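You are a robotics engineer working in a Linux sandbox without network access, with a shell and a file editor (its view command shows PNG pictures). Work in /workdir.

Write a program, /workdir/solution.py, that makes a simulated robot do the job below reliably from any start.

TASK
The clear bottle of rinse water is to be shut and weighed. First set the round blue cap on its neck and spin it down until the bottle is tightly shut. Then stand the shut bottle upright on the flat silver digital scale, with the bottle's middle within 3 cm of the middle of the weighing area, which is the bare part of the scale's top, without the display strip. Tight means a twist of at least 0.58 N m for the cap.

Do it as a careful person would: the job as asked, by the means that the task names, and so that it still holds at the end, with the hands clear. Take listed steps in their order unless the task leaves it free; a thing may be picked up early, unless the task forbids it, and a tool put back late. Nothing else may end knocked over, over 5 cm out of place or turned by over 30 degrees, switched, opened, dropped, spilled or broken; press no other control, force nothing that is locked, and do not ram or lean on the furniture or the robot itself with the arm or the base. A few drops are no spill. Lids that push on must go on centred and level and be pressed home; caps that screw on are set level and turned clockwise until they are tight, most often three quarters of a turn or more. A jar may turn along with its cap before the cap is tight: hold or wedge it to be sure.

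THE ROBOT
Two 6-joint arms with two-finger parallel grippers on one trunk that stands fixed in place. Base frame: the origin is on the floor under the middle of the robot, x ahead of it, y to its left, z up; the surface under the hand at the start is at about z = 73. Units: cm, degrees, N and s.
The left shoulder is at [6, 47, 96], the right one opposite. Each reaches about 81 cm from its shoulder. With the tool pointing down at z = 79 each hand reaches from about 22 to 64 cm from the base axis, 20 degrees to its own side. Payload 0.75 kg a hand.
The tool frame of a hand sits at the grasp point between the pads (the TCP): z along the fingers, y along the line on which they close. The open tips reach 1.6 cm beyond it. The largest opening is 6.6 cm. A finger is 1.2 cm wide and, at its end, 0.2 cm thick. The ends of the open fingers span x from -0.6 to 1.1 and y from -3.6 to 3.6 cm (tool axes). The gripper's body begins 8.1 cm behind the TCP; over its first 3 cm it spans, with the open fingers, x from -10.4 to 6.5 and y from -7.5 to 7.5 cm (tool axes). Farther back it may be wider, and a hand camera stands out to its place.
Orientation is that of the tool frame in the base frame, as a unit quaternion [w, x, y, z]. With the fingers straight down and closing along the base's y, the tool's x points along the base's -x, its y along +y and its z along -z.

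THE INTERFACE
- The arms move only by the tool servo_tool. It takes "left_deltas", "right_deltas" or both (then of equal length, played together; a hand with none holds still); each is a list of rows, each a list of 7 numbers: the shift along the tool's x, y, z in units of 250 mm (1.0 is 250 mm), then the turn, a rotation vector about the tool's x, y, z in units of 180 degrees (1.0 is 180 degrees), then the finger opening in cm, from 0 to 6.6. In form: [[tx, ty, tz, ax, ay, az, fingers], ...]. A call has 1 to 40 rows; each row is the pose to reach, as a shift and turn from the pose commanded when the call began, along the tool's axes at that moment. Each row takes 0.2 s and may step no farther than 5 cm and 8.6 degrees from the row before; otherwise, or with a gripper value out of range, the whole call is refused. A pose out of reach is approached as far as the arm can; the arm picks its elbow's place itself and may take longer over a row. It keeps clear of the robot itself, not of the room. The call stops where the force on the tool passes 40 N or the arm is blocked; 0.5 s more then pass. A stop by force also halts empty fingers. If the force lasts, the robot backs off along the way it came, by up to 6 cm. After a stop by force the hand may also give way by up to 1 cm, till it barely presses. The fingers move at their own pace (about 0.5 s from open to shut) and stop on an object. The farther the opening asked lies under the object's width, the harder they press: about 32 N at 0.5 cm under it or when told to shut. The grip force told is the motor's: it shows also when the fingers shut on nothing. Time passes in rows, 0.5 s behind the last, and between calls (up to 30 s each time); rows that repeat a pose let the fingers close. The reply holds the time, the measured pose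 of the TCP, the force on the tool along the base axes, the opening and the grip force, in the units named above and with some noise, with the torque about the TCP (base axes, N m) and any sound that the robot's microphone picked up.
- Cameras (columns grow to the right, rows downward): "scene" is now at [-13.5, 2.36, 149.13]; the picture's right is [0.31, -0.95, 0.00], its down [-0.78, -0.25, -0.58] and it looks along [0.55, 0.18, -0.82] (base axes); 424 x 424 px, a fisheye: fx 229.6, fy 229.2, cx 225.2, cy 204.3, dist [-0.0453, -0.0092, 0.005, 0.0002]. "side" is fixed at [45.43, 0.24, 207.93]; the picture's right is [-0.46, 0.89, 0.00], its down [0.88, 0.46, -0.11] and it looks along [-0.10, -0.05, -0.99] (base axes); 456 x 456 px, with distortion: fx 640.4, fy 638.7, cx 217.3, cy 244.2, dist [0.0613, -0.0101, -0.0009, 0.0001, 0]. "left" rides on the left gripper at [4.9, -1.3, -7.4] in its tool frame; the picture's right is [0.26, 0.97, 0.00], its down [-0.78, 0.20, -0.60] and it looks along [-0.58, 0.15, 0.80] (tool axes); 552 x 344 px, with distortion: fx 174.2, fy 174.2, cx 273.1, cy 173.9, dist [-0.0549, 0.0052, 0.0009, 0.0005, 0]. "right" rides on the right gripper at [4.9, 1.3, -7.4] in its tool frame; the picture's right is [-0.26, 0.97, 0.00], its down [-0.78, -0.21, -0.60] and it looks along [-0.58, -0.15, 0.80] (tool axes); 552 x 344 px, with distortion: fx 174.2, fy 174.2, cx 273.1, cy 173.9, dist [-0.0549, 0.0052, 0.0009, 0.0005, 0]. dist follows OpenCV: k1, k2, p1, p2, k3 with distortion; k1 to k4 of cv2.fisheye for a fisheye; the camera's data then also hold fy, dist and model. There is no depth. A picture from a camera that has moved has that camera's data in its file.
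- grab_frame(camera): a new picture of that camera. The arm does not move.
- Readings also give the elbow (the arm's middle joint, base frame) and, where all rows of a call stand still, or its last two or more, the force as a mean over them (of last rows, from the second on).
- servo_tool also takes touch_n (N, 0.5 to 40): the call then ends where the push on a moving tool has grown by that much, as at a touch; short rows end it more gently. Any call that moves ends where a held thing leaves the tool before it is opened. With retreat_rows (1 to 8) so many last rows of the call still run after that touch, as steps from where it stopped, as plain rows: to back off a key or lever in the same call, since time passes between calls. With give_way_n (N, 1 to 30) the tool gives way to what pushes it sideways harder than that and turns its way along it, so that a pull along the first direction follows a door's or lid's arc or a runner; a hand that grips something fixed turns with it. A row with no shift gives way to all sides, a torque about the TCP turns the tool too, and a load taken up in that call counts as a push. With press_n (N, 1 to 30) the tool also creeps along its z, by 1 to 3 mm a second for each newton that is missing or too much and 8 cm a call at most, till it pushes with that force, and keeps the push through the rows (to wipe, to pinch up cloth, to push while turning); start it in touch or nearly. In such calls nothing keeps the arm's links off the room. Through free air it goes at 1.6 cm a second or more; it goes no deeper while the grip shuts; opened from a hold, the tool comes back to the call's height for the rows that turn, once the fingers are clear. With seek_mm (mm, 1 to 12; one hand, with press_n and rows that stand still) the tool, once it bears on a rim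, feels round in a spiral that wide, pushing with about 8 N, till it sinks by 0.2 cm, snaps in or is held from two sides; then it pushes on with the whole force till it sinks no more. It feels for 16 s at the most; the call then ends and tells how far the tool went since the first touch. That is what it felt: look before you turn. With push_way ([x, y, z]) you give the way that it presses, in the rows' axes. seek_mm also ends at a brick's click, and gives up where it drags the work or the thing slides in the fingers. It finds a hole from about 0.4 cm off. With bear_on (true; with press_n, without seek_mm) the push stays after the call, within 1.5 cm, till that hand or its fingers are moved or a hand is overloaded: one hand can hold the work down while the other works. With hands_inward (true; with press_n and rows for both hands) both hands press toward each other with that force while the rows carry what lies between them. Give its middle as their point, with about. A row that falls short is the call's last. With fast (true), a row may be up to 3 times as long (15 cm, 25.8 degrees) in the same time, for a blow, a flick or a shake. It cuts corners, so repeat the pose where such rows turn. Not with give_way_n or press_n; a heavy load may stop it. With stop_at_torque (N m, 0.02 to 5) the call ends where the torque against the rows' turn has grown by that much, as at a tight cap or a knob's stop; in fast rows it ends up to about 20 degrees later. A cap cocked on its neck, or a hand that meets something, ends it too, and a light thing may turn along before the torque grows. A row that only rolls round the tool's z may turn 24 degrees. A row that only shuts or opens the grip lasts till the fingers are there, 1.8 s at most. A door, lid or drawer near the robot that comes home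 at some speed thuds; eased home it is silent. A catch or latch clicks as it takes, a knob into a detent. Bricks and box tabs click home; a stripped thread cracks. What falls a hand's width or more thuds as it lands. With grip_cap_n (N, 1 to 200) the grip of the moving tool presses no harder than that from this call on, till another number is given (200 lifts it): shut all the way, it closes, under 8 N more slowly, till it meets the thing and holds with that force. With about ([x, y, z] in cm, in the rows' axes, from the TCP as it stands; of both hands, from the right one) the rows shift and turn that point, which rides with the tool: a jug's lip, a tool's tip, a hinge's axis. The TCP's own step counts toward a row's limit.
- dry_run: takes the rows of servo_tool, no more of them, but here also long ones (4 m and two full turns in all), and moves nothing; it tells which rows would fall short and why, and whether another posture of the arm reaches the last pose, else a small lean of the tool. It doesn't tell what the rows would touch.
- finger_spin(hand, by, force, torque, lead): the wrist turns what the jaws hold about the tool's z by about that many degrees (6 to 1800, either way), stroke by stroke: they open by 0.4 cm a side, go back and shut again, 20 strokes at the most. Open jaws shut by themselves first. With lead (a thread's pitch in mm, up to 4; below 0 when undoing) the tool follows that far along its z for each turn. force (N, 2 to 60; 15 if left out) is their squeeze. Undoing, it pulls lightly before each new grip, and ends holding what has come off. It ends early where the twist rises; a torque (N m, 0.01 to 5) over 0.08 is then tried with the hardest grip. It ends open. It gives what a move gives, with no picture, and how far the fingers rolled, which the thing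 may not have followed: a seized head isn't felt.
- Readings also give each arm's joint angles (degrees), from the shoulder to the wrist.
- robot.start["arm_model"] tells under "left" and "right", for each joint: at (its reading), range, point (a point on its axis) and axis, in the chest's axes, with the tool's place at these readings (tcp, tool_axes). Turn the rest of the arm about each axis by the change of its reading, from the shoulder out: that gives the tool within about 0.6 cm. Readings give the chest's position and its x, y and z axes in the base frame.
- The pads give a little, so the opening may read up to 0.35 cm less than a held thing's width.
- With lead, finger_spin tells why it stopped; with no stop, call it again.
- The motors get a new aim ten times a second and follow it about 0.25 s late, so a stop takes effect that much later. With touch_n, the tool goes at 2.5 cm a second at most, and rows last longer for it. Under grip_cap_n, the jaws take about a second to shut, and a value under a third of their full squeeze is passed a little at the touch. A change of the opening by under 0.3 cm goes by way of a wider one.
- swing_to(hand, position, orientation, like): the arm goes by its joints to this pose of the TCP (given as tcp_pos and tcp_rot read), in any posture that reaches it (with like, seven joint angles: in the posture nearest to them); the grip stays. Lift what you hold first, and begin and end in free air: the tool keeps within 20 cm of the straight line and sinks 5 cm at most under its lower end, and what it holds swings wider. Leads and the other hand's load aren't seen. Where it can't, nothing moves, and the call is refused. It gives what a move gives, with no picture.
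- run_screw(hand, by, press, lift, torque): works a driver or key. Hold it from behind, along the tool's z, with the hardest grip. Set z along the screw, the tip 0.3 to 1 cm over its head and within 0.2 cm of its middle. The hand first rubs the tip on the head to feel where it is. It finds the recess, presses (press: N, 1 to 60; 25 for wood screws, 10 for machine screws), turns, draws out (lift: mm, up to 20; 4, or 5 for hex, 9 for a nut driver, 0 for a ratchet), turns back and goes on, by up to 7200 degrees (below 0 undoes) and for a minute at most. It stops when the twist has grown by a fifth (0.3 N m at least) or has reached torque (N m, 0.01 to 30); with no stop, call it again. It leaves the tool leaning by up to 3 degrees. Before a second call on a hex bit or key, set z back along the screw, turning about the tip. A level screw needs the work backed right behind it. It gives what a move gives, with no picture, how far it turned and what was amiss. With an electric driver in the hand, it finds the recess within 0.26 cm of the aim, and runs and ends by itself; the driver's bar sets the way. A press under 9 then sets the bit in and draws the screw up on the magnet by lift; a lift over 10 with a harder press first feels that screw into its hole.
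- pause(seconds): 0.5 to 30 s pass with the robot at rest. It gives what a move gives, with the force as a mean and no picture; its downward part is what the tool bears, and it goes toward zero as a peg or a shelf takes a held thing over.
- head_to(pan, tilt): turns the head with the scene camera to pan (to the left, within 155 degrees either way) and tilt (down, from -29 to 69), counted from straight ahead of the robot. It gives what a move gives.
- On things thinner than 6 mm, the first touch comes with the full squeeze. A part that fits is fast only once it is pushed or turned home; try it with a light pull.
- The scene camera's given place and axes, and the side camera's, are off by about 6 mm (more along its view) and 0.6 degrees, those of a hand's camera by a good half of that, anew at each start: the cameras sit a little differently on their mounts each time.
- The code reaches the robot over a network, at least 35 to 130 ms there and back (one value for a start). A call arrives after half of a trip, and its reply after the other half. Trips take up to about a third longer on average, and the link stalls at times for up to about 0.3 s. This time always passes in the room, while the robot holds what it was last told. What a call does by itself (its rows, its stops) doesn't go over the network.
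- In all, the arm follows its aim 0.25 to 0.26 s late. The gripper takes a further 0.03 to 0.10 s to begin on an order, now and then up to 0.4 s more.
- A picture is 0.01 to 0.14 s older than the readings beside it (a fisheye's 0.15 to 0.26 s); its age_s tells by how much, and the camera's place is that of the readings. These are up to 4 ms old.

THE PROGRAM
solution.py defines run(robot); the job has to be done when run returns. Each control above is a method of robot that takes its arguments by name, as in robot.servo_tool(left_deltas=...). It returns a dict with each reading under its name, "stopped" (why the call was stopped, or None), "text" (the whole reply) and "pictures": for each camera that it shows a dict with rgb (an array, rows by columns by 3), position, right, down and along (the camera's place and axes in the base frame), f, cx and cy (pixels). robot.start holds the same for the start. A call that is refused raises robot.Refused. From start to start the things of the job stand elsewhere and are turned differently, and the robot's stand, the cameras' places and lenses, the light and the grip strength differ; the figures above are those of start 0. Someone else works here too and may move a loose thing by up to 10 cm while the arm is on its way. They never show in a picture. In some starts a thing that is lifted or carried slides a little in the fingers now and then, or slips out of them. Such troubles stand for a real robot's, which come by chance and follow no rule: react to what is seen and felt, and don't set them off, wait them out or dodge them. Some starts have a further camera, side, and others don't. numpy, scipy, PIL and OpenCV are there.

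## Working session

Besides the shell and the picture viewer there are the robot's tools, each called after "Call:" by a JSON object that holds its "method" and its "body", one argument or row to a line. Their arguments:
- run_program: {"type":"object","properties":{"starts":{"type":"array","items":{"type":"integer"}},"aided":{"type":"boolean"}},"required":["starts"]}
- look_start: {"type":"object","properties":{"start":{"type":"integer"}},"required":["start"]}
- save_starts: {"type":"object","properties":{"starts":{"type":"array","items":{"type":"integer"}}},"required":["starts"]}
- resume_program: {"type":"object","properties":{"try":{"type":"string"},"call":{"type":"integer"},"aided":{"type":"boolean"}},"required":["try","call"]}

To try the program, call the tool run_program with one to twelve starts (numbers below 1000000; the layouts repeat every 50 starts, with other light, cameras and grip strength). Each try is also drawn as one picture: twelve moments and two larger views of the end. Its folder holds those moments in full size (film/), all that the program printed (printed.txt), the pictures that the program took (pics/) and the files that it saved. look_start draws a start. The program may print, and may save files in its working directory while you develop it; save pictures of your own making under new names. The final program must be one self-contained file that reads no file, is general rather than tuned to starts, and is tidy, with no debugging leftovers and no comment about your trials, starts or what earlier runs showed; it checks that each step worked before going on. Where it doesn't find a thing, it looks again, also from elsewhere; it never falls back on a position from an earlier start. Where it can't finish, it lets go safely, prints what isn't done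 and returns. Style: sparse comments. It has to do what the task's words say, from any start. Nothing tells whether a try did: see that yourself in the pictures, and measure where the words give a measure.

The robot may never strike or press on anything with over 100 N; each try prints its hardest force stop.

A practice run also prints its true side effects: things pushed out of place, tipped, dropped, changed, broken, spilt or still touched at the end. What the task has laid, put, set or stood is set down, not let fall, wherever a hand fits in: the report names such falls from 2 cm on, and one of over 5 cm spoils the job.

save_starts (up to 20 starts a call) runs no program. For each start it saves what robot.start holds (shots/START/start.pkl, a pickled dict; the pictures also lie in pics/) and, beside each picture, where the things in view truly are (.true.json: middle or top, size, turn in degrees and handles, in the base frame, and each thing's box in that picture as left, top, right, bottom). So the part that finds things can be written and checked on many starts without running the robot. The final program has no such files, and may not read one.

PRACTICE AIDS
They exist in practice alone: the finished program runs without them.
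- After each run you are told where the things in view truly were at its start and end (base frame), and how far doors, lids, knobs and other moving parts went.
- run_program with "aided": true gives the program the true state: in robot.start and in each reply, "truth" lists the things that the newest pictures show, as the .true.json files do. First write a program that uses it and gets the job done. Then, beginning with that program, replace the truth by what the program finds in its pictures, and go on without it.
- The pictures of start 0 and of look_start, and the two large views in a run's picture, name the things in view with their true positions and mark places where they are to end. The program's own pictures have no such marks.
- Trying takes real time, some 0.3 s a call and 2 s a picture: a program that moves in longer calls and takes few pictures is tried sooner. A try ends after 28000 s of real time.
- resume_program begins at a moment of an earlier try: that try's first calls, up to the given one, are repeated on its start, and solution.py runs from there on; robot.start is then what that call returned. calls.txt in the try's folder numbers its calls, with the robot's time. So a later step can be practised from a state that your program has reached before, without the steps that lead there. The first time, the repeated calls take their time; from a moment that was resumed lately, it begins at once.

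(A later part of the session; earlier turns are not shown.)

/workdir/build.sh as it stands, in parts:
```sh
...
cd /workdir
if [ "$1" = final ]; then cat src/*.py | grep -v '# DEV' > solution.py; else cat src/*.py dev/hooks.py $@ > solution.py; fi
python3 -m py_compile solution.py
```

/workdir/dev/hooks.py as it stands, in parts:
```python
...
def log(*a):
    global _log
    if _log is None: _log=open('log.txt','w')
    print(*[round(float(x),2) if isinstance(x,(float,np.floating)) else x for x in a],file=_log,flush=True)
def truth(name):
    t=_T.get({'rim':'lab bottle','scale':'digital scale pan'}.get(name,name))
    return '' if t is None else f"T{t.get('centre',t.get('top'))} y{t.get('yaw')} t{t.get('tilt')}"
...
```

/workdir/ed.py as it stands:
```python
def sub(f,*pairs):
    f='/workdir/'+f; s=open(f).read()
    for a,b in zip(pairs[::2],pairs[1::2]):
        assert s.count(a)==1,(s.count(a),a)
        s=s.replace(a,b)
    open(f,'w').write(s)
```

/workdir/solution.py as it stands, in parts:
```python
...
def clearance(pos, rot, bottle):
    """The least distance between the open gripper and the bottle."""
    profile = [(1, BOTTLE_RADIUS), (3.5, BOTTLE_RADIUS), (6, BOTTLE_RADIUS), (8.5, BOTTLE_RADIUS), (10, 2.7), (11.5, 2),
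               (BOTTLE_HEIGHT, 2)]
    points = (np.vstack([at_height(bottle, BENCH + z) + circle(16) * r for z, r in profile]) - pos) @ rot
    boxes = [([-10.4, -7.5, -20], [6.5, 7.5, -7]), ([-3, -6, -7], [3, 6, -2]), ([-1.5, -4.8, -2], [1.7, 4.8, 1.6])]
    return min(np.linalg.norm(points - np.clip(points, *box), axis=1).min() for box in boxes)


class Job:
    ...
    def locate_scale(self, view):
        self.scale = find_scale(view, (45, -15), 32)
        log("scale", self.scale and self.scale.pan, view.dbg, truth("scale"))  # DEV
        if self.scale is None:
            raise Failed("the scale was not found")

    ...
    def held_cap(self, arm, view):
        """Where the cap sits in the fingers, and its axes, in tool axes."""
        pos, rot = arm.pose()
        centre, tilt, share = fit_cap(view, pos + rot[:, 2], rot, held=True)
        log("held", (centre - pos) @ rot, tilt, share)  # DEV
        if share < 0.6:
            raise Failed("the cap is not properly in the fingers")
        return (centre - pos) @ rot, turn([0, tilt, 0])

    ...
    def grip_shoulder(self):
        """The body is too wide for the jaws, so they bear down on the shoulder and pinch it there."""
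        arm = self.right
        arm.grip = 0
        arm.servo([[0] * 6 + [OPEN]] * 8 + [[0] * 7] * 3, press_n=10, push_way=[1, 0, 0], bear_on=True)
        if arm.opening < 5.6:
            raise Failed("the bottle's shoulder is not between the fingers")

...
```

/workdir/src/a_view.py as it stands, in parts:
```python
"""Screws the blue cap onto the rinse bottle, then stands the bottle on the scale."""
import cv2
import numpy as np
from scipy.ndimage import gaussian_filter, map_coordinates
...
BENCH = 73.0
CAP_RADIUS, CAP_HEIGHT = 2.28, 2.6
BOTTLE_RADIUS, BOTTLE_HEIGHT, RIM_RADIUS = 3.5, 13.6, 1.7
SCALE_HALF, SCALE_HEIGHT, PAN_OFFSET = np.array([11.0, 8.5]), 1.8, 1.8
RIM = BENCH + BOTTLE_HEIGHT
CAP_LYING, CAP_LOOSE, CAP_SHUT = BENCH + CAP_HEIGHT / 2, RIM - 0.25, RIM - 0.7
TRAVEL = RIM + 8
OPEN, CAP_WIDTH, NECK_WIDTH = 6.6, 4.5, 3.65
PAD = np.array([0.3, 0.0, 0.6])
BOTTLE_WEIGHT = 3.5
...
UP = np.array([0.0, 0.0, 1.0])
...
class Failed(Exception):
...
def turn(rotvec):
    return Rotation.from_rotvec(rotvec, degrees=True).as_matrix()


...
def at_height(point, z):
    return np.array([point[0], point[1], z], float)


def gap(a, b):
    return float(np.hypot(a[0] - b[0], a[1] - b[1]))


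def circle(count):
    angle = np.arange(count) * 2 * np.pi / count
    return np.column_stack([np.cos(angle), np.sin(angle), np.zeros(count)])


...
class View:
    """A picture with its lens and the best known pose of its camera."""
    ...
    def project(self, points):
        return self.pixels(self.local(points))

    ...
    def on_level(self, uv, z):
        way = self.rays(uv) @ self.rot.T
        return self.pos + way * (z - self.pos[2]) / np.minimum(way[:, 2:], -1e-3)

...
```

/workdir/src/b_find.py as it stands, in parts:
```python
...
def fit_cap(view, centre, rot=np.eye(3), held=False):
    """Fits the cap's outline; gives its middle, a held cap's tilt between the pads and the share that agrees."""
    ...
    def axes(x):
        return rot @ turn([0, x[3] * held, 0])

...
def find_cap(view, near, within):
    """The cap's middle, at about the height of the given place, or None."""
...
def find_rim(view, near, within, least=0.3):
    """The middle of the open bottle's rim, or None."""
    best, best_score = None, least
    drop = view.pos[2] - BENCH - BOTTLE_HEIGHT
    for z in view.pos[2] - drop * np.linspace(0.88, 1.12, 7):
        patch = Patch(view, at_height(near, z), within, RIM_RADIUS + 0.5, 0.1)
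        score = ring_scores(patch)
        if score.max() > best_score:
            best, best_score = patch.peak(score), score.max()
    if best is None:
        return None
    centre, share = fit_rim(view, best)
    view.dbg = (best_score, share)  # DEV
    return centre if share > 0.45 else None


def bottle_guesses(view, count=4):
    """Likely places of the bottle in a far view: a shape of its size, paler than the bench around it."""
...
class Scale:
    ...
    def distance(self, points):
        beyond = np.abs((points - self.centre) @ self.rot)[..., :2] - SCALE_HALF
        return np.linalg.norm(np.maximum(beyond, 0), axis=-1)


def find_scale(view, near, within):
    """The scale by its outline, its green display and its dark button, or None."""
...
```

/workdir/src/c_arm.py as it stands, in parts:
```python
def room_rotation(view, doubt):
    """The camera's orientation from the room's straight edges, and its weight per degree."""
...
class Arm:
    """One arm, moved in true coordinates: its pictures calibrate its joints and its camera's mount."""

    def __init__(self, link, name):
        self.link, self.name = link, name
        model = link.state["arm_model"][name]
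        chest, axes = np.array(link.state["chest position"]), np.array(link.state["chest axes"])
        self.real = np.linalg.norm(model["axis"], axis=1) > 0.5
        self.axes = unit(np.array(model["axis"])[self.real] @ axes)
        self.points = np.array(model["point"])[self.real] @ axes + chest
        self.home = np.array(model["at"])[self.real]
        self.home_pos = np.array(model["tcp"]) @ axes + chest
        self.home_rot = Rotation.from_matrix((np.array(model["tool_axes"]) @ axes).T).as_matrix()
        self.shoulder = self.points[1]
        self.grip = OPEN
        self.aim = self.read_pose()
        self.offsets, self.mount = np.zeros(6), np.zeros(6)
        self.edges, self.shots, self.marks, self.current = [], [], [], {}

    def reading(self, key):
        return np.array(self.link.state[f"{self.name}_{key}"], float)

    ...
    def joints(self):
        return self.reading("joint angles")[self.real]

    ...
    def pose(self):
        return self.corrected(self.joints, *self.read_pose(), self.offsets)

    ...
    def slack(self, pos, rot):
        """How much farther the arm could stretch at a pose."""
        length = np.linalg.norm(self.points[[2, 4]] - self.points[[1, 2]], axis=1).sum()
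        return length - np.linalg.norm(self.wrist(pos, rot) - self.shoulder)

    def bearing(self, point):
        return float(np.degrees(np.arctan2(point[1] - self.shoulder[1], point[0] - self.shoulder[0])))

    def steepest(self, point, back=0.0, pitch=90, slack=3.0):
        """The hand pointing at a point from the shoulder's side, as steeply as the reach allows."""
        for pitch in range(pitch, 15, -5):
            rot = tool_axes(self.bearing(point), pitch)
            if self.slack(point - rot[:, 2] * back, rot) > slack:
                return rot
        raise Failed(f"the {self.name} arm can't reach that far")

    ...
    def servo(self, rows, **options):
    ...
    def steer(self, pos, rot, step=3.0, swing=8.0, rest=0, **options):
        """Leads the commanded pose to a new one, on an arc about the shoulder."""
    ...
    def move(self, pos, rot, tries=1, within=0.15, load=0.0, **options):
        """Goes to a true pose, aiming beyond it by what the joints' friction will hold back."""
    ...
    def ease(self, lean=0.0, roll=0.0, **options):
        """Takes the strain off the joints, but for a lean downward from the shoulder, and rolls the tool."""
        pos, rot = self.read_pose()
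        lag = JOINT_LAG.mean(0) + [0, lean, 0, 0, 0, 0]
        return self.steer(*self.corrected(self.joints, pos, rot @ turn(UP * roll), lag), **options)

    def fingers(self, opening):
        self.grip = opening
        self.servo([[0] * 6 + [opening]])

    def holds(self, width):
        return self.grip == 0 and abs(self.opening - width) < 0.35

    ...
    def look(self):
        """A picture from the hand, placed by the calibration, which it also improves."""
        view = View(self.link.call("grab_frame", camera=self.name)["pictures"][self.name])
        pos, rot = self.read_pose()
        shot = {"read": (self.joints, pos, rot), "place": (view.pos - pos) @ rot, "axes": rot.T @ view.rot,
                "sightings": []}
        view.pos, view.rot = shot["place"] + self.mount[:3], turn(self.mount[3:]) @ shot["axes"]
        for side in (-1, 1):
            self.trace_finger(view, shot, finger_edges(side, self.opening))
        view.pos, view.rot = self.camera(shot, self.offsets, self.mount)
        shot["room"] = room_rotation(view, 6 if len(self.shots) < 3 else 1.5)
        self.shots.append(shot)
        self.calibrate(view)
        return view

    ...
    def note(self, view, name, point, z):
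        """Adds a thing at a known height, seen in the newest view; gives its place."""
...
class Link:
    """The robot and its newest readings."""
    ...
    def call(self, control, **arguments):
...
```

```bash
cd /workdir && python3 - <<'EOF'
from ed import sub
sub('src/a_view.py',
'import cv2\n','from collections import namedtuple\nfrom contextlib import suppress\n\nimport cv2\n',
'''CAP_LYING, CAP_LOOSE, CAP_SHUT = BENCH + CAP_HEIGHT / 2, RIM - 0.25, RIM - 0.7
TRAVEL = RIM + 8
OPEN, CAP_WIDTH, NECK_WIDTH = 6.6, 4.5, 3.65
''','''OPEN = 6.6
# Twists as the wrist reads them: its friction adds to what the cap gets.
TWIST_AIMED, TWIST_NEEDED = 0.92, 0.78
''')
sub('src/c_arm.py',"self.grip = OPEN\n","self.grip, self.took_at = OPEN, None\n")
sub('dev/hooks.py',"{'rim':'lab bottle',","{'rim':'lab bottle','open bottle':'lab bottle','capped bottle':'cap','shut bottle':'cap',")
EOF
cat > src/d_task.py <<'EOF'
# The height is that of the rim or of the cap's middle; the width is what the fingers close on.
Thing = namedtuple("Thing", "name find height width depth")
CAP = Thing("cap", find_cap, CAP_HEIGHT / 2, 4.5, -0.3)
OPEN_BOTTLE = Thing("open bottle", find_rim, BOTTLE_HEIGHT, 3.65, 0.8)
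CAPPED_BOTTLE = Thing("capped bottle", find_cap, BOTTLE_HEIGHT - 0.45, 4.5, -0.4)
SHUT_BOTTLE = Thing("shut bottle", find_cap, BOTTLE_HEIGHT - 0.7, 4.5, 0.2)
WOUND_BACK = tool_axes(75, 90)


def clearance(pos, rot, bottle):
    """The least distance between the open gripper and the bottle."""
    profile = [(z, BOTTLE_RADIUS) for z in (1, 3.5, 6, 8.5)] + [(10, 2.7), (11.5, 2), (BOTTLE_HEIGHT, 2)]
    points = (np.vstack([at_height(bottle, BENCH + z) + circle(16) * r for z, r in profile]) - pos) @ rot
    boxes = [([-10.4, -7.5, -20], [6.5, 7.5, -7]), ([-3, -6, -7], [3, 6, -2]), ([-1.5, -4.8, -2], [1.7, 4.8, 1.6])]
    return min(np.linalg.norm(points - np.clip(points, *box), axis=1).min() for box in boxes)


class Job:
    def __init__(self, robot):
        self.link = Link(robot)
        self.left, self.right = self.link.arms.values()
        self.cap = self.bottle = self.scale = self.pan = None
        self.stage, self.turned = OPEN_BOTTLE, 0.0
        self.front = np.inf

    def floor(self, point):
        return BENCH + SCALE_HEIGHT * (self.scale.distance(point) == 0)

    def standing(self, thing, point):
        return at_height(point, self.floor(point) + thing.height)

    def overview(self, pan=0):
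        if pan != self.pan:
            self.link.call("head_to", pan=pan, tilt=52)
            self.pan = pan
        view = View(self.link.call("grab_frame", camera="scene")["pictures"]["scene"])
        view.rot = room_rotation(view, 1)[0]
        return view

    def look_at(self, arm, point, back):
        rot = arm.steepest(point, back, 85)
        pos = point - rot[:, 2] * back
        arm.move(at_height(pos, max(pos[2], RIM + 7)), rot, step=4, rest=1)
        return arm.look()

    def see(self, arm, thing, near, view):
        found = thing.find(view, self.standing(thing, near), 13)
        log("see", thing.name, found, getattr(view, "dbg", ""))  # DEV
        return None if found is None else arm.note(view, thing.name, found, self.standing(thing, found)[2])

    def see_from_above(self, arm, thing, near):
        near = self.standing(thing, near)
        return self.see(arm, thing, near, self.look_at(arm, near, max(12, RIM + 7 - near[2])))

    def far_cap(self, view, thing):
        """The cap's place as the head camera shows it, or None."""
        found = find_cap(view, np.array([40, 0, BENCH + thing.height]), 50)
        if found is None:
            return None
        uv = view.project(found)
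        raised, low = (view.on_level(uv, BENCH + lift + thing.height)[0] for lift in (SCALE_HEIGHT, 0))
        return raised if self.floor(raised) > BENCH else low

    def locate_scale(self):
        def views():
            yield from map(self.overview, HEAD_PANS)
            if self.right.grip:
                yield from (self.look_at(self.right, np.array([42, y, BENCH]), 30) for y in (-25, -10, -40))

        for view in views():
            scale = find_scale(view, (45, -15), 34)
            log("scale", scale and scale.pan, view.dbg, truth("scale"))  # DEV
            if scale is not None:
                self.scale = scale
                return view
        raise Failed("the scale was not found")

    def locate(self, arm, thing, last):
        def guesses():
            yield last
            for pan in HEAD_PANS:
                self.park(arm)
                view = self.overview(pan)
                yield from bottle_guesses(view) if thing is OPEN_BOTTLE else [self.far_cap(view, thing)]
            for y in np.sign(arm.shoulder[1]) * np.array([-12, 5, 22, 39]):
                yield from ((34, y), (50, y))

        for guess in guesses():
            if guess is not None and guess[0] < 65 and gap(guess, arm.shoulder) < 88:
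                found = self.see_from_above(arm, thing, guess)
                if found is not None:
                    return found
        raise Failed(f"the {thing.name} was not found")

    def withdraw(self, arm):
        pos, rot = arm.pose()
        if pos[2] < RIM + 5:
            arm.move(pos + UP * 4, rot)
            arm.move(at_height(pos - rot[:, 2] * 4, RIM + 8), rot)

    def park(self, arm):
        self.withdraw(arm)
        pos = np.array([38, arm.shoulder[1] * 0.77, RIM + 10])
        if np.linalg.norm(arm.pose()[0] - pos) > 2:
            arm.move(pos, tool_axes(arm.bearing(pos), 85), step=4.5)
        arm.current.clear()

    def close_in(self, arm, thing, place, axes_at):
        """Brings the hand just over a thing, following it if it has moved; gives its place and the hand's axes."""
        for _ in range(4):
            rot = axes_at(place)
            arm.move(place + UP * (5.5 - thing.depth) - rot @ PAD, rot, rest=1)
            seen = self.see(arm, thing, place, arm.look())
            if seen is not None and gap(seen, place) < 1.5:
                return seen, rot
            self.withdraw(arm)
            place = self.locate(arm, thing, place if seen is None else seen)
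        raise Failed(f"the {thing.name} doesn't stay in view")

    def grasp(self, arm, thing, place, axes_at):
        place, rot = self.close_in(arm, thing, place, axes_at)
        pos = place - UP * thing.depth - rot @ PAD
        arm.move(pos + UP * 3, rot, tries=2, within=0.3)
        arm.move(pos, rot, tries=3, within=0.2, step=0.8)
        arm.fingers(0)
        self.check_grip(arm, thing)
        arm.took_at = arm.pose()[0][2] - self.floor(place)
        return place

    def check_grip(self, arm, thing):
        if not arm.holds(thing.width):
            raise Failed(f"the {arm.name} hand has no proper hold of the {thing.name}")

    def carry(self, arm, thing, place, stops):
        """Takes a thing from where it stands through the given places, the hand swinging with the arm."""
        pos, rot = arm.pose()
        for stop in stops:
            swing = turn(UP * (arm.bearing(stop) - arm.bearing(place)))
            arm.move(stop + swing @ (pos - place), swing @ rot, tries=2, within=0.5, step=1.5,
                     load=0 if thing is CAP else BOTTLE_WEIGHT)
            self.check_grip(arm, thing)

    def release(self, arm):
        """Opens the hand; what it carries is set down first."""
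        pos, rot = arm.pose()
        with suppress(Failed):
            if arm.opening < 1:
                arm.move(pos + UP * 3, rot)
            elif arm.took_at is not None:
                arm.move(at_height(pos, self.floor(pos) + arm.took_at - 0.2), rot, tries=2, within=0.4, step=0.4)
        arm.took_at = None
        arm.current.clear()
        if arm.grip < OPEN:
            arm.fingers(OPEN)

    def side_spot(self):
        return self.standing(CAP, np.array([max(self.front, 34), max(30, self.bottle[1] + 17), 0]))

    def cap_axes(self, place):
        """The hand straight down if reach and the bottle allow it, else leaning."""
        arm = self.left
        for pitch in (90, 70, 55):
            headings = (10, 30, -10, 50, -30, 70, 90) if pitch == 90 else arm.bearing(place) + np.array([0, -25, 25, -50, 50])
            room = [min(clearance(place + UP, rot, self.bottle), arm.slack(place + UP * 6, rot) - 1.5, 1.5)
                    for rot in (tool_axes(heading, pitch) for heading in headings)]
            log("room", pitch, np.array(room))  # DEV
            if max(room) > 0.6:
                return tool_axes(headings[np.argmax(room)], pitch)
        raise Failed("the hand can't get at the cap")

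    def pick_cap(self):
        arm = self.left
        for _ in range(2):
            self.cap = self.grasp(arm, CAP, self.locate(arm, CAP, self.cap), self.cap_axes)
            self.front = min(self.front, self.cap[0], self.bottle[0] + 2, self.scale.centre[0] - 4)
            place, self.cap, rot = self.cap, self.side_spot(), arm.pose()[1]
            free = all(clearance(p + UP * 3, rot, self.bottle) > 0.5 for p in np.linspace(place, self.cap, 8))
            lift = UP * (2.2 if free else BOTTLE_HEIGHT + 3)
            self.carry(arm, CAP, place, [place + lift, self.cap + lift])
            if rot[2, 2] < -0.99:
                return
            self.release(arm)
            self.withdraw(arm)
        raise Failed("the cap can't be taken from above")

    def work_spot(self):
        spot = np.array([max(self.front, 34), -5, RIM])
        while spot[1] < 15 and (self.left.slack(spot, WOUND_BACK) < 7 or self.scale.distance(spot) < 7):
            spot[1] += 0.5
        return spot

    def move_bottle(self, target):
        """Carries the bottle just clear of the bench, and of the scale where the way leads to it."""
        arm, thing = self.right, self.stage

        def axes_at(place):
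            far = at_height(max(place, target(), key=lambda p: gap(p, arm.shoulder)), RIM + 3)
            return turn(UP * (arm.bearing(place) - arm.bearing(far))) @ arm.steepest(far, 0, 70, 4)

        place = self.bottle = self.grasp(arm, thing, self.bottle, axes_at)
        low, high = (BENCH + thing.height + 1.2 + z for z in (0, SCALE_HEIGHT))
        for _ in range(3):
            goal = target()
            way = np.linspace(place, goal, 30)
            away = self.scale.distance(way)
            over = away <= np.clip(away[0] - 0.3, 0, 7)
            stops = [at_height(place, low)] if place[2] < low and not over[0] else []
            if over.any():
                rise = way[max(over.argmax() - 1, 0)]
                stops += [at_height(rise, low)] * len(stops) + [at_height(rise, high)]
            stops.append(at_height(goal, high if over.any() else low))
            self.carry(arm, thing, place, stops)
            place, self.bottle = stops[-1], self.standing(thing, goal)
            self.locate_scale()
            if gap(target(), goal) < 1.5:
                break
        arm.look()  # DEV
        self.release(arm)
        self.withdraw(arm)

    def hold_bottle(self):
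        arm = self.right
        self.bottle = self.close_in(arm, self.stage, self.bottle, lambda p: arm.steepest(p + UP * 5, 0, 70))[0]
        if self.left.slack(self.bottle, WOUND_BACK) < 3:
            raise Failed("the bottle stands out of the left hand's reach")
        rot = tool_axes(arm.bearing(self.bottle), 0)
        pos = at_height(self.bottle, BENCH + 11.5)
        arm.move(pos - rot[:, 2] * 7 + UP * 4, rot)
        arm.move(pos - rot[:, 2] * 4.5, rot, tries=2, within=0.3)
        arm.move(pos, rot, step=1.2)
        arm.move(pos - UP * 1.4, rot, tries=2, within=0.25, step=0.8)
        self.grip_shoulder()

    def grip_shoulder(self):
        """The body is too wide for the jaws, so they bear down on the shoulder and pinch it there."""
        arm = self.right
        arm.grip = 0
        arm.servo([[0] * 6 + [OPEN]] * 8 + [[0] * 7] * 3, press_n=10, push_way=[1, 0, 0], bear_on=True)
        if arm.opening < 5.6:
            raise Failed("the bottle's shoulder is not between the fingers")

    def free_shoulder(self):
        """The push is taken off before the jaws open, or they would wedge on the body."""
        arm = self.right
        pos, rot = arm.pose()
        if rot[2, 2] < -0.25 or pos[2] > RIM - 1:
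            return
        if arm.grip == 0:
            arm.steer(arm.aim[0] + UP * 3, arm.aim[1], step=1)
            arm.fingers(OPEN)
        pos, rot = at_height(pos, BENCH + 11.2), tool_axes(arm.bearing(pos), 0)
        arm.move(pos, rot, tries=4, within=0.4, step=1)
        if arm.pose()[0][2] < pos[2] - 0.6:
            raise Failed("the right hand doesn't come off the bottle")
        arm.move(pos - rot[:, 2] * 7, rot, step=1.5)

    def held_cap(self, view):
        """Where the cap sits in the left hand, and its axes, in tool axes."""
        pos, rot = self.left.pose()
        centre, tilt, share = fit_cap(view, pos + rot[:, 2], rot, held=True)
        log("held", (centre - pos) @ rot, tilt, share)  # DEV
        if share < 0.6 or abs(tilt) > 20 or not self.left.holds(CAP.width):
            raise Failed("the cap is not properly in the fingers")
        return (centre - pos) @ rot, turn([0, tilt, 0])

    def cap_is_on(self):
        held, tilt = self.held_cap(self.left.look())
        pos, rot = self.left.pose()
        log("cap on?", pos + rot @ held, np.degrees(np.arccos(-(rot @ tilt)[2, 2])))  # DEV
        return (pos + rot @ held)[2] < RIM + 0.3 and (rot @ tilt)[2, 2] < -np.cos(np.radians(7))

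    def set_cap(self):
        arm = self.left
        self.held_cap(arm.look())
        arm.move(at_height(arm.pose()[0], RIM + 7), arm.pose()[1])
        for _ in range(4):
            arm.move(self.bottle + UP * 7 - WOUND_BACK[:, 0] * 3, WOUND_BACK, rest=1)
            view = arm.look()
            rim = find_rim(view, self.bottle, 3)
            if rim is None:
                raise Failed("the rim is not in the left hand's view")
            self.bottle = arm.note(view, OPEN_BOTTLE.name, rim, RIM)
            for over, step in ((2.5, 1.5), (1.4, 1.5), (0.5, 1.5), (-1.8, 0.3)):
                held, tilt = self.held_cap(view)
                rot = WOUND_BACK @ tilt.T
                arm.move(self.bottle + UP * (CAP_HEIGHT / 2 + over) - rot @ held, rot, step=step, rest=1)
                view = arm.look() if over > 0 else None
            on = self.cap_is_on()
            if not on:
                arm.servo([[0] * 7] * 10, press_n=8, seek_mm=5)
                on = self.cap_is_on()
            if on:
                self.stage, self.turned, arm.took_at = CAPPED_BOTTLE, 0.0, None
                return
            arm.move(arm.pose()[0] + UP * 3.5, arm.pose()[1])
        raise Failed("the cap doesn't go onto the neck")

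    def regrip_cap(self):
        arm = self.left
        arm.ease()
        arm.fingers(CAP.width + 1.5)
        pos = arm.pose()[0]
        centre, _, share = fit_cap(arm.look(), pos - UP)
        log("cap at", centre, centre - pos, share)  # DEV
        if share < 0.6 or gap(centre, self.bottle) > 2:
            raise Failed("the cap is not where it was set")
        arm.move(centre + UP, WOUND_BACK, tries=3, within=0.2)
        arm.fingers(0)
        self.check_grip(arm, CAP)
        if self.right.opening < 6.1:
            self.grip_shoulder()

    def screw(self):
        arm = self.left
        for _ in range(8):
            self.regrip_cap()
            arm.ease(1.3)
            before = arm.joints[5]
            stopped = arm.ease(1.3, 110, swing=5, stop_at_torque=0.25)
            self.turned += before - arm.joints[5]
            if stopped and self.tighten():
                self.stage = SHUT_BOTTLE
                return
        raise Failed("the cap doesn't get tight")

    def tighten(self):
        arm = self.left
        self.regrip_cap()
        twists = [0.0]
        while len(twists) < 20 and np.mean(twists[-2:]) < TWIST_AIMED:
            arm.servo([[0, 0, 0, 0, 0, 3 / 180, 0]])
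            twists.append(arm.reading("torque")[2])
        log("twists", self.turned, np.array(twists))  # DEV
        arm.ease()
        self.right.look()  # DEV
        return np.mean(twists[-3:]) > TWIST_NEEDED or np.mean(twists[-2:]) >= TWIST_AIMED

    def clear_hands(self):
        self.free_shoulder()
        self.release(self.right)
        arm = self.left
        pos, rot = arm.pose()
        if arm.took_at is not None and arm.opening > 1 and gap(pos, self.cap) > 3:
            self.withdraw(arm)
            arm.move(at_height(self.cap, RIM + 7), WOUND_BACK)
        self.release(arm)
        self.park(self.left)
        self.park(self.right)

    def shut(self):
        self.locate_scale()
        self.bottle = self.locate(self.right, self.stage, None)
        if self.stage is OPEN_BOTTLE:
            self.park(self.right)
            self.pick_cap()
            self.bottle = self.locate(self.right, self.stage, self.bottle)
            if self.left.slack(self.bottle, WOUND_BACK) < 4.5 or self.floor(self.bottle) > BENCH:
                self.move_bottle(self.work_spot)
            self.hold_bottle()
            self.set_cap()
        else:
            self.hold_bottle()
            self.bottle = self.grasp(self.left, self.stage, self.bottle, lambda place: WOUND_BACK)
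            self.left.took_at = None
        self.screw()

    def off_centre(self):
        """How far the upright bottle stands from the middle of the weighing area."""
        view = self.locate_scale()
        seen = self.far_cap(view, self.stage)
        self.bottle = self.locate(self.right, self.stage, self.bottle if seen is None else seen)
        log("off centre", self.bottle - self.scale.pan, seen is not None and seen - self.scale.pan)  # DEV
        return gap(self.bottle if seen is None or gap(seen, self.bottle) > 3 else seen, self.scale.pan)

    def weigh(self):
        for allowed in (2.0, 2.0, 2.6):
            if self.off_centre() < allowed:
                return
            self.move_bottle(lambda: self.scale.pan)
            self.park(self.right)
        raise Failed("the bottle is not in the middle of the weighing area")

    def persist(self, step, tries):
        for _ in range(tries):
            try:
                self.clear_hands()
                step()
                return True
            except Failed as trouble:
                print(trouble)
                log("TROUBLE", trouble); [self.link.call("grab_frame", camera=c) for c in ("left", "right", "scene")]  # DEV
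        return False


def run(robot):
    job = Job(robot)
    job.left.look()
    job.right.look()
    if not job.persist(job.shut, 6):
        print("Not done: the bottle is neither tightly shut nor on the scale.")
    elif not job.persist(job.weigh, 6):
        print("Not done: the bottle is shut, but doesn't stand in the middle of the scale.")
    if not job.persist(lambda: None, 3):
        print("Not done: the hands are not clear.")
    job.overview()  # DEV
EOF
python3 - <<'EOF'
from ed import sub
sub('src/a_view.py','OPEN = 6.6\n','OPEN = 6.6\nHEAD_PANS = (0, -30, 30)\n')
s=open('/workdir/src/d_task.py').read()
s=s.replace('self.pan = None','self.head = None').replace('pan != self.pan','pan != self.head').replace('self.pan = pan','self.head = pan')
open('/workdir/src/d_task.py','w').write('\n\n'+s)
EOF
cat > rep.py <<'EOF'
import sys,glob,re,pickle,numpy as np
for r in sorted(sum([glob.glob(f'/workdir/runs/{a}*') for a in sys.argv[1:]],[]),key=lambda r:(r.split('_')[0],int(r.split('start')[-1]))):
    L=[re.sub(r' \]',']',re.sub(r'\[ ','[',re.sub(' +',' ',l.rstrip()))) for l in open(r+'/log.txt')]
    out=[]
    for i,l in enumerate(L):
        if 'seek_mm' in l: out.append('SEEK')
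        if 'swing_to' in l: out.append('SWING'+l.split()[0])
        if 'bear_on' in l: out.append('hold '+re.search(r' w (\S+ \S+)',l)[1])
        if l.startswith('cap on?'): out.append('on '+' '.join(l.split()[-2:]))
        if l.startswith('held') and abs(float(l.split()[-2]))>4 and 'tilt' not in ' '.join(out[-1:]): out.append('tilt '+l.split()[-2])
        if l.startswith('twists'): out.append(l[7:]+' rw '+L[i-1].split('|')[1].split()[0])
        if l.startswith('off centre'): last=l
        if l.startswith('see') and 'None' in l: out.append('MISS '+l[4:9]+[k for k in L[:i] if ' pic ' in k][-1].split()[0])
        if l.startswith('scale None'): out.append('NOSCALE')
        if l.startswith('TROUBLE'): out.append('\n   !! '+[k for k in L[:i] if k.lstrip().startswith('#')][-1][:42]+' '+l[8:110]+' '+str([k.split(' ',3)[-1] for k in L[i:] if ' pic ' in k][2:3])+'\n   ')
    print('==',r.split('/')[-1],'; '.join(out),locals().pop('last',''),*[l for l in open(r+'/printed.txt') if l.startswith('Not')])
EOF
./build.sh && tail -c 300 src/c_arm.py | cat -A | tail -5
```

```text
        self.state.update(reply)$
        record(control, arguments, reply, self)  # DEV$
        return reply$
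$
$
```

Call:
{"method": "run_program", "body": {
  "starts": [0,1,3,33],
  "aided": true
}}

```text
start 0: the program ran to its end; ended at 226 s after 185 calls; force stops 6, the hardest at 40 N; side effects: none; picture: runs/015_start0/film.png
truly, at the start (base frame, cm): lab bottle middle [45.5, -5.5, 79.8], turned -32.0 degrees; digital scale pan top [49.3, -24.2, 74.8], turned -90.0 degrees; cap middle [44.0, 13.0, 74.3], turned -90.0 degrees; digital scale tare button middle [38.9, -29.7, 74.9], slid to -0.0 (shut 0.0, open 0.2); digital scale middle [47.5, -24.2, 73.9], turned -90.0 degrees; glass tube middle [65.0, -14.0, 78.8], turned -90.0 degrees; hex key middle [64.0, 6.8, 73.2], turned -70.0 degrees; glass tube middle [65.0, -6.8, 78.8], turned -90.0 degrees; blue tube stand middle [65.0, -14.2, 75.5], turned -90.0 degrees; reject pot middle [66.5, -38.2, 77.3], turned -90.0 degrees; glass tube middle [80.5, -23.5, 95.5], turned -90.0 degrees; glass tube middle [80.5, -26.3, 95.5], turned -90.0 degrees; glass tube middle [80.5, -20.7, 95.5], turned -90.0 degrees; glass tube middle [80.5, -29.2, 95.5], turned -90.0 degrees; glass tube middle [80.5, -17.8, 95.5], turned -90.0 degrees; glass tube middle [80.5, -32.0, 95.5], turned -90.0 degrees
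truly, at the end (base frame, cm): lab bottle middle [43.0, 7.9, 79.8], turned -28.0 degrees; digital scale pan top [49.3, -24.2, 74.8], turned -90.0 degrees; digital scale tare button middle [38.9, -29.7, 74.9], slid to -0.0 (shut 0.0, open 0.2); digital scale middle [47.5, -24.2, 73.9], turned -90.0 degrees; cap middle [43.0, 7.9, 85.9], turned -95.0 degrees; reject pot middle [66.5, -38.2, 77.3], turned -90.0 degrees; pipette comb middle [65.0, 54.0, 81.5], turned -90.0 degrees; lint-free wipe middle [67.5, 28.7, 73.1], its own corners [[60.2, 36.6, 73.1], [59.8, 21.9, 73.2], [74.5, 21.1, 73.1], [74.9, 35.8, 73.1]], 100% lying open; glass tube middle [65.0, -14.0, 78.8], turned -90.0 degrees; blue tube stand middle [65.0, -14.2, 75.5], turned -90.0 degrees; glass tube middle [80.5, -32.0, 95.5], turned -90.0 degrees; glass tube middle [80.5, -29.2, 95.5], turned -90.0 degrees; glass tube middle [80.5, -26.3, 95.5], turned -90.0 degrees; glass tube middle [65.0, -6.8, 78.8], turned -90.0 degrees; glass tube middle [80.5, -23.5, 95.5], turned -90.0 degrees
truly, parts that move: digital scale tare button slides from 0 (shut) to 2 (open) mm: -0 at the start, -0 to -0 on the way, -0 at the end; main switch turns from 0 (shut) to 90 (open) degrees: 90 at the start, 90 to 90 on the way, 90 at the end; middle left machine door turns from 0 (shut) to 100 (open) degrees: 0 at the start, 0 to 0 on the way, 0 at the end; far left machine door turns from 0 (shut) to 100 (open) degrees: 0 at the start, 0 to 0 on the way, 0 at the end
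the right arm stopped: stopped in row 2 (right hand): the force on the tool passed its limit at 40 N (the readings are from after the stop); the commanded pose is now the measured one
the right arm stopped: stopped in row 2 (right hand): the force on the tool passed its limit at 40 N (the readings are from after the stop); the commanded pose is now the measured one
the right arm stopped: stopped in row 2 (right hand): the force on the tool passed its limit at 40 N (the readings are from after the stop); the commanded pose is now the measured one
the right arm stopped: stopped in row 2 (right hand): the force on the tool passed its limit at 40 N (the readings are from after the stop); the commanded pose is now the measured one
the right arm stopped: stopped in row 2 (right hand): the force on the tool passed its limit at 40 N (the readings are from after the stop); the commanded pose is now the measured one
the right arm stopped: stopped in row 2 (right hand): the force on the tool passed its limit at 40 N (the readings are from after the stop); the commanded pose is now the measured one
Not done: the bottle is shut, but doesn't stand in the middle of the scale.

start 1: the program ran to its end; ended at 185 s after 132 calls; force stops 0; side effects: none; picture: runs/015_start1/film.png
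truly, at the start (base frame, cm): lab bottle middle [34.4, 2.5, 79.8], turned 99.0 degrees; digital scale pan top [48.3, -21.0, 74.8], turned -90.0 degrees; digital scale tare button middle [37.9, -26.5, 74.9], slid to -0.0 (shut 0.0, open 0.2); cap middle [39.0, 13.0, 74.3], turned -90.0 degrees; digital scale middle [46.5, -21.0, 73.9], turned -90.0 degrees; glass tube middle [64.0, -10.8, 78.8], turned -90.0 degrees; lint-free wipe middle [62.5, 28.7, 73.1], its own corners [[55.2, 36.6, 73.1], [54.8, 21.8, 73.2], [69.5, 21.1, 73.1], [69.9, 35.8, 73.1]], 100% lying open; glass tube middle [75.3, 10.2, 101.0], turned -90.0 degrees; hex key middle [63.0, 10.0, 73.2], turned -70.0 degrees; glass tube middle [75.3, 7.4, 101.0], turned -90.0 degrees; glass tube middle [64.0, -3.6, 78.8], turned -90.0 degrees; blue tube stand middle [64.0, -11.0, 75.5], turned -90.0 degrees; glass tube middle [75.3, 4.5, 101.0], turned -90.0 degrees; glass tube middle [75.5, -20.7, 95.5], turned -90.0 degrees; glass tube middle [75.5, -17.8, 95.5], turned -90.0 degrees; glass tube middle [75.5, -23.5, 95.5], turned -90.0 degrees
truly, at the end (base frame, cm): lab bottle middle [48.0, -20.5, 81.6], turned 71.0 degrees; digital scale pan top [48.3, -21.0, 74.8], turned -90.0 degrees; cap middle [48.0, -20.5, 87.7], turned -169.0 degrees; digital scale tare button middle [37.9, -26.5, 74.9], slid to -0.0 (shut 0.0, open 0.2); digital scale middle [46.5, -21.0, 73.9], turned -90.0 degrees; pipette comb middle [60.0, 54.0, 81.5], turned -90.0 degrees; reject pot middle [65.5, -35.0, 77.3], turned -90.0 degrees; lint-free wipe middle [62.5, 28.7, 73.1], its own corners [[55.2, 36.6, 73.1], [54.8, 21.8, 73.2], [69.5, 21.1, 73.1], [69.9, 35.8, 73.1]], 100% lying open; feed button middle [60.0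, -61.0, 79.8], slid to -0.0 (shut 0.0, open 0.4); glass tube middle [75.5, -32.0, 95.5], turned -90.0 degrees; glass tube middle [75.5, -29.2, 95.5], turned -90.0 degrees; glass tube middle [75.5, -26.4, 95.5], turned -90.0 degrees; glass tube middle [75.5, -23.5, 95.5], turned -90.0 degrees; main switch middle [68.2, -55.5, 80.4], turned to 90.0 degrees (shut 0.0, open 90.0); glass tube middle [64.0, -10.8, 78.8], turned -90.0 degrees; glass tube middle [75.5, -20.7, 95.5], turned -90.0 degrees
truly, parts that move: digital scale tare button slides from 0 (shut) to 2 (open) mm: -0 at the start, -0 to -0 on the way, -0 at the end; main switch turns from 0 (shut) to 90 (open) degrees: 90 at the start, 90 to 90 on the way, 90 at the end; middle left machine door turns from 0 (shut) to 100 (open) degrees: 0 at the start, 0 to 0 on the way, 0 at the end; far left machine door turns from 0 (shut) to 100 (open) degrees: 0 at the start, 0 to 0 on the way, 0 at the end; reset button slides from 0 (shut) to 4 (open) mm: -0 at the start, -0 to -0 on the way, -0 at the end; feed button slides from 0 (shut) to 4 (open) mm: -0 at the start, -0 to -0 on the way, -0 at the end

start 3: the program ran to its end; ended at 199 s after 150 calls; force stops 0; side effects: none; picture: runs/015_start3/film.png
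truly, at the start (base frame, cm): lab bottle middle [52.0, -5.4, 79.8], turned -111.0 degrees; digital scale pan top [45.4, -26.0, 74.8], turned -90.0 degrees; cap middle [44.0, 8.0, 74.3], turned -90.0 degrees; digital scale tare button middle [35.0, -31.5, 74.9], slid to -0.0 (shut 0.0, open 0.2); digital scale middle [43.6, -26.0, 73.9], turned -90.0 degrees; glass tube middle [61.1, -15.8, 78.8], turned -90.0 degrees; glass tube middle [61.1, -8.6, 78.8], turned -90.0 degrees; hex key middle [60.1, 5.0, 73.2], turned -70.0 degrees; blue tube stand middle [61.1, -16.0, 75.5], turned -90.0 degrees
truly, at the end (base frame, cm): lab bottle middle [45.6, -26.0, 81.6], turned -131.0 degrees; digital scale pan top [45.4, -26.0, 74.8], turned -90.0 degrees; cap middle [45.6, -26.0, 87.7], turned -124.0 degrees; digital scale tare button middle [35.0, -31.5, 74.9], slid to -0.0 (shut 0.0, open 0.2); digital scale middle [43.6, -26.0, 73.9], turned -90.0 degrees; reject pot middle [62.6, -40.0, 77.3], turned -90.0 degrees; glass tube middle [61.1, -15.8, 78.8], turned -90.0 degrees; pipette comb middle [65.0, 49.0, 81.5], turned -90.0 degrees; blue tube stand middle [61.1, -16.0, 75.5], turned -90.0 degrees; glass tube middle [61.1, -8.6, 78.8], turned -90.0 degrees; lint-free wipe middle [67.5, 23.7, 73.1], its own corners [[60.2, 31.6, 73.1], [59.8, 16.8, 73.2], [74.5, 16.1, 73.1], [74.9, 30.8, 73.1]], 100% lying open; glass tube middle [80.5, -37.0, 95.5], turned -90.0 degrees; glass tube middle [80.5, -34.2, 95.5], turned -90.0 degrees; glass tube middle [80.5, -31.4, 95.5], turned -90.0 degrees; glass tube middle [80.5, -28.5, 95.5], turned -90.0 degrees; glass tube middle [80.5, -25.7, 95.5], turned -90.0 degrees
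truly, parts that move: digital scale tare button slides from 0 (shut) to 2 (open) mm: -0 at the start, -0 to -0 on the way, -0 at the end; middle left machine door turns from 0 (shut) to 100 (open) degrees: 0 at the start, 0 to 0 on the way, 0 at the end; far left machine door turns from 0 (shut) to 100 (open) degrees: 0 at the start, 0 to 0 on the way, 0 at the end; reset button slides from 0 (shut) to 4 (open) mm: -0 at the start, -0 to -0 on the way, -0 at the end; feed button slides from 0 (shut) to 4 (open) mm: -0 at the start, -0 to -0 on the way, -0 at the end

start 33: the program ran to its end; ended at 204 s after 147 calls; force stops 0; side effects: none; picture: runs/015_start33/film.png
truly, at the start (base frame, cm): lab bottle middle [34.1, 3.5, 79.8], turned -59.0 degrees; digital scale pan top [39.3, -25.2, 74.8], turned -90.0 degrees; digital scale middle [37.5, -25.2, 73.9], turned -90.0 degrees; glass tube middle [55.0, -15.0, 78.8], turned -90.0 degrees; glass tube middle [55.0, -7.8, 78.8], turned -90.0 degrees; digital scale tare button middle [28.9, -30.7, 74.9], slid to -0.0 (shut 0.0, open 0.2); cap middle [34.0, 13.0, 74.3], turned -90.0 degrees; blue tube stand middle [55.0, -15.2, 75.5], turned -90.0 degrees; glass tube middle [70.5, -17.8, 95.5], turned -90.0 degrees; glass tube middle [70.5, -15.0, 95.5], turned -90.0 degrees; glass tube middle [70.5, -20.7, 95.5], turned -90.0 degrees; glass tube middle [70.5, -23.5, 95.5], turned -90.0 degrees; glass tube middle [70.5, -26.4, 95.5], turned -90.0 degrees; glass tube middle [70.3, -6.8, 101.0], turned -90.0 degrees; glass tube middle [70.5, -29.2, 95.5], turned -90.0 degrees; glass tube middle [70.3, -4.0, 101.0], turned -90.0 degrees
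truly, at the end (base frame, cm): lab bottle middle [38.7, -23.9, 81.6], turned -84.0 degrees; digital scale pan top [39.3, -25.2, 74.8], turned -90.0 degrees; cap middle [38.7, -23.9, 87.7], turned -110.0 degrees; digital scale tare button middle [28.9, -30.7, 74.9], slid to -0.0 (shut 0.0, open 0.2); digital scale middle [37.5, -25.2, 73.9], turned -90.0 degrees; reject pot middle [56.5, -39.2, 77.3], turned -90.0 degrees; pipette comb middle [55.0, 54.0, 81.5], turned -90.0 degrees; reset button middle [55.0, -55.0, 79.8], slid to -0.0 (shut 0.0, open 0.4); lint-free wipe middle [57.5, 28.7, 73.1], its own corners [[50.2, 36.6, 73.1], [49.8, 21.8, 73.2], [64.5, 21.1, 73.1], [64.9, 35.8, 73.1]], 100% lying open; glass tube middle [55.0, -15.0, 78.8], turned -90.0 degrees; glass tube middle [70.5, -32.0, 95.5], turned -90.0 degrees; glass tube middle [70.5, -29.2, 95.5], turned -90.0 degrees; glass tube middle [70.5, -26.4, 95.5], turned -90.0 degrees; feed button middle [55.0, -61.0, 79.8], slid to -0.0 (shut 0.0, open 0.4); blue tube stand middle [55.0, -15.2, 75.5], turned -90.0 degrees; glass tube middle [70.5, -23.5, 95.5], turned -90.0 degrees
truly, parts that move: digital scale tare button slides from 0 (shut) to 2 (open) mm: -0 at the start, -0 to -0 on the way, -0 at the end; far left machine door turns from 0 (shut) to 100 (open) degrees: 0 at the start, 0 to 0 on the way, 0 at the end; main switch turns from 0 (shut) to 90 (open) degrees: 90 at the start, 90 to 90 on the way, 90 at the end; reset button slides from 0 (shut) to 4 (open) mm: -0 at the start, -0 to -0 on the way, -0 at the end; feed button slides from 0 (shut) to 4 (open) mm: -0 at the start, -0 to -0 on the way, -0 at the end
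```

```bash
cd /workdir && python3 rep.py 015
```

```text
== 015_start0 hold 6.55 30.7; on 86.49] 0.4; 415.1 [0. 0.62 0.75 0.8 0.94 1.] rw 6.5; 
   !!  #111 t149.8 r [44.17 10.83 82.52] j6 -4.9 the right arm stopped: stopped in row 2 (right hand): the force on the tool passed its limit at 40 N ( ['T[44.3, 10.3, 86.1] y-93.0 t1 T[44.3, 10.3, 80.0] y-25.0 t1']
   ; 
   !!  #116 t152.8 r [43.96 10.57 82.53] j6 -4.7 the right arm stopped: stopped in row 2 (right hand): the force on the tool passed its limit at 40 N ( ['T[44.1, 10.1, 86.1] y-93.0 t1 T[44.1, 10.0, 80.0] y-25.0 t1']
   ; 
   !!  #121 t155.9 r [43.74 10.36 82.56] j6 -4.7 the right arm stopped: stopped in row 2 (right hand): the force on the tool passed its limit at 40 N ( ['T[43.9, 9.9, 86.1] y-93.0 t1 T[43.9, 9.8, 80.0] y-25.0 t1']
   ; 
   !!  #126 t158.9 r [43.48 10.07 82.6] j6 -4.6  the right arm stopped: stopped in row 2 (right hand): the force on the tool passed its limit at 40 N ( ['T[43.7, 9.7, 86.1] y-93.0 t2 T[43.6, 9.5, 80.0] y-25.0 t2']
   ; 
   !!  #155 t194.8 r [42.72 8.56 85.69] j6 -4.7  the right arm stopped: stopped in row 2 (right hand): the force on the tool passed its limit at 40 N ( ['T[43.4, 8.7, 85.9] y-95.0 t1 T[43.4, 8.6, 79.8] y-27.0 t1']
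   ; 
   !!  #176 t218.4 r [42.54 8.16 86.25] j6 -4.4  the right arm stopped: stopped in row 2 (right hand): the force on the tool passed its limit at 40 N ( ['T[43.1, 8.2, 85.9] y-95.0 t1 T[43.1, 8.0, 79.9] y-27.0 t1']
    off centre [-6.36 32.63 11.1] [-5.63 32.71 11.1] Not done: the bottle is shut, but doesn't stand in the middle of the scale.

== 015_start1 hold 6.56 32.8; on 87.96] 0.99; SEEK; on 86.42] 2.52; 429.5 [0. 0.55 0.69 0.86 0.94 1.06] rw 6.54 off centre [-0.21 0.15 12.9] [-0.08 0.56 12.9]
== 015_start3 hold 6.56 31.3; on 86.51] 0.22; 413.2 [0. 0.57 0.52 0.7 0.63 0.83 0.96 0.93] rw 6.4 off centre [0.02 0.01 12.9] [0.61 -0.06 12.9]
== 015_start33 hold 6.59 31.7; tilt 9.69; on 87.05] 10.48; SEEK; on 86.44] 0.86; 430.1 [0. 0.65 0.76 0.84 0.98 0.92] rw 6.55 off centre [0.21 0.39 12.9] [-0.3 0.98 12.9]
```

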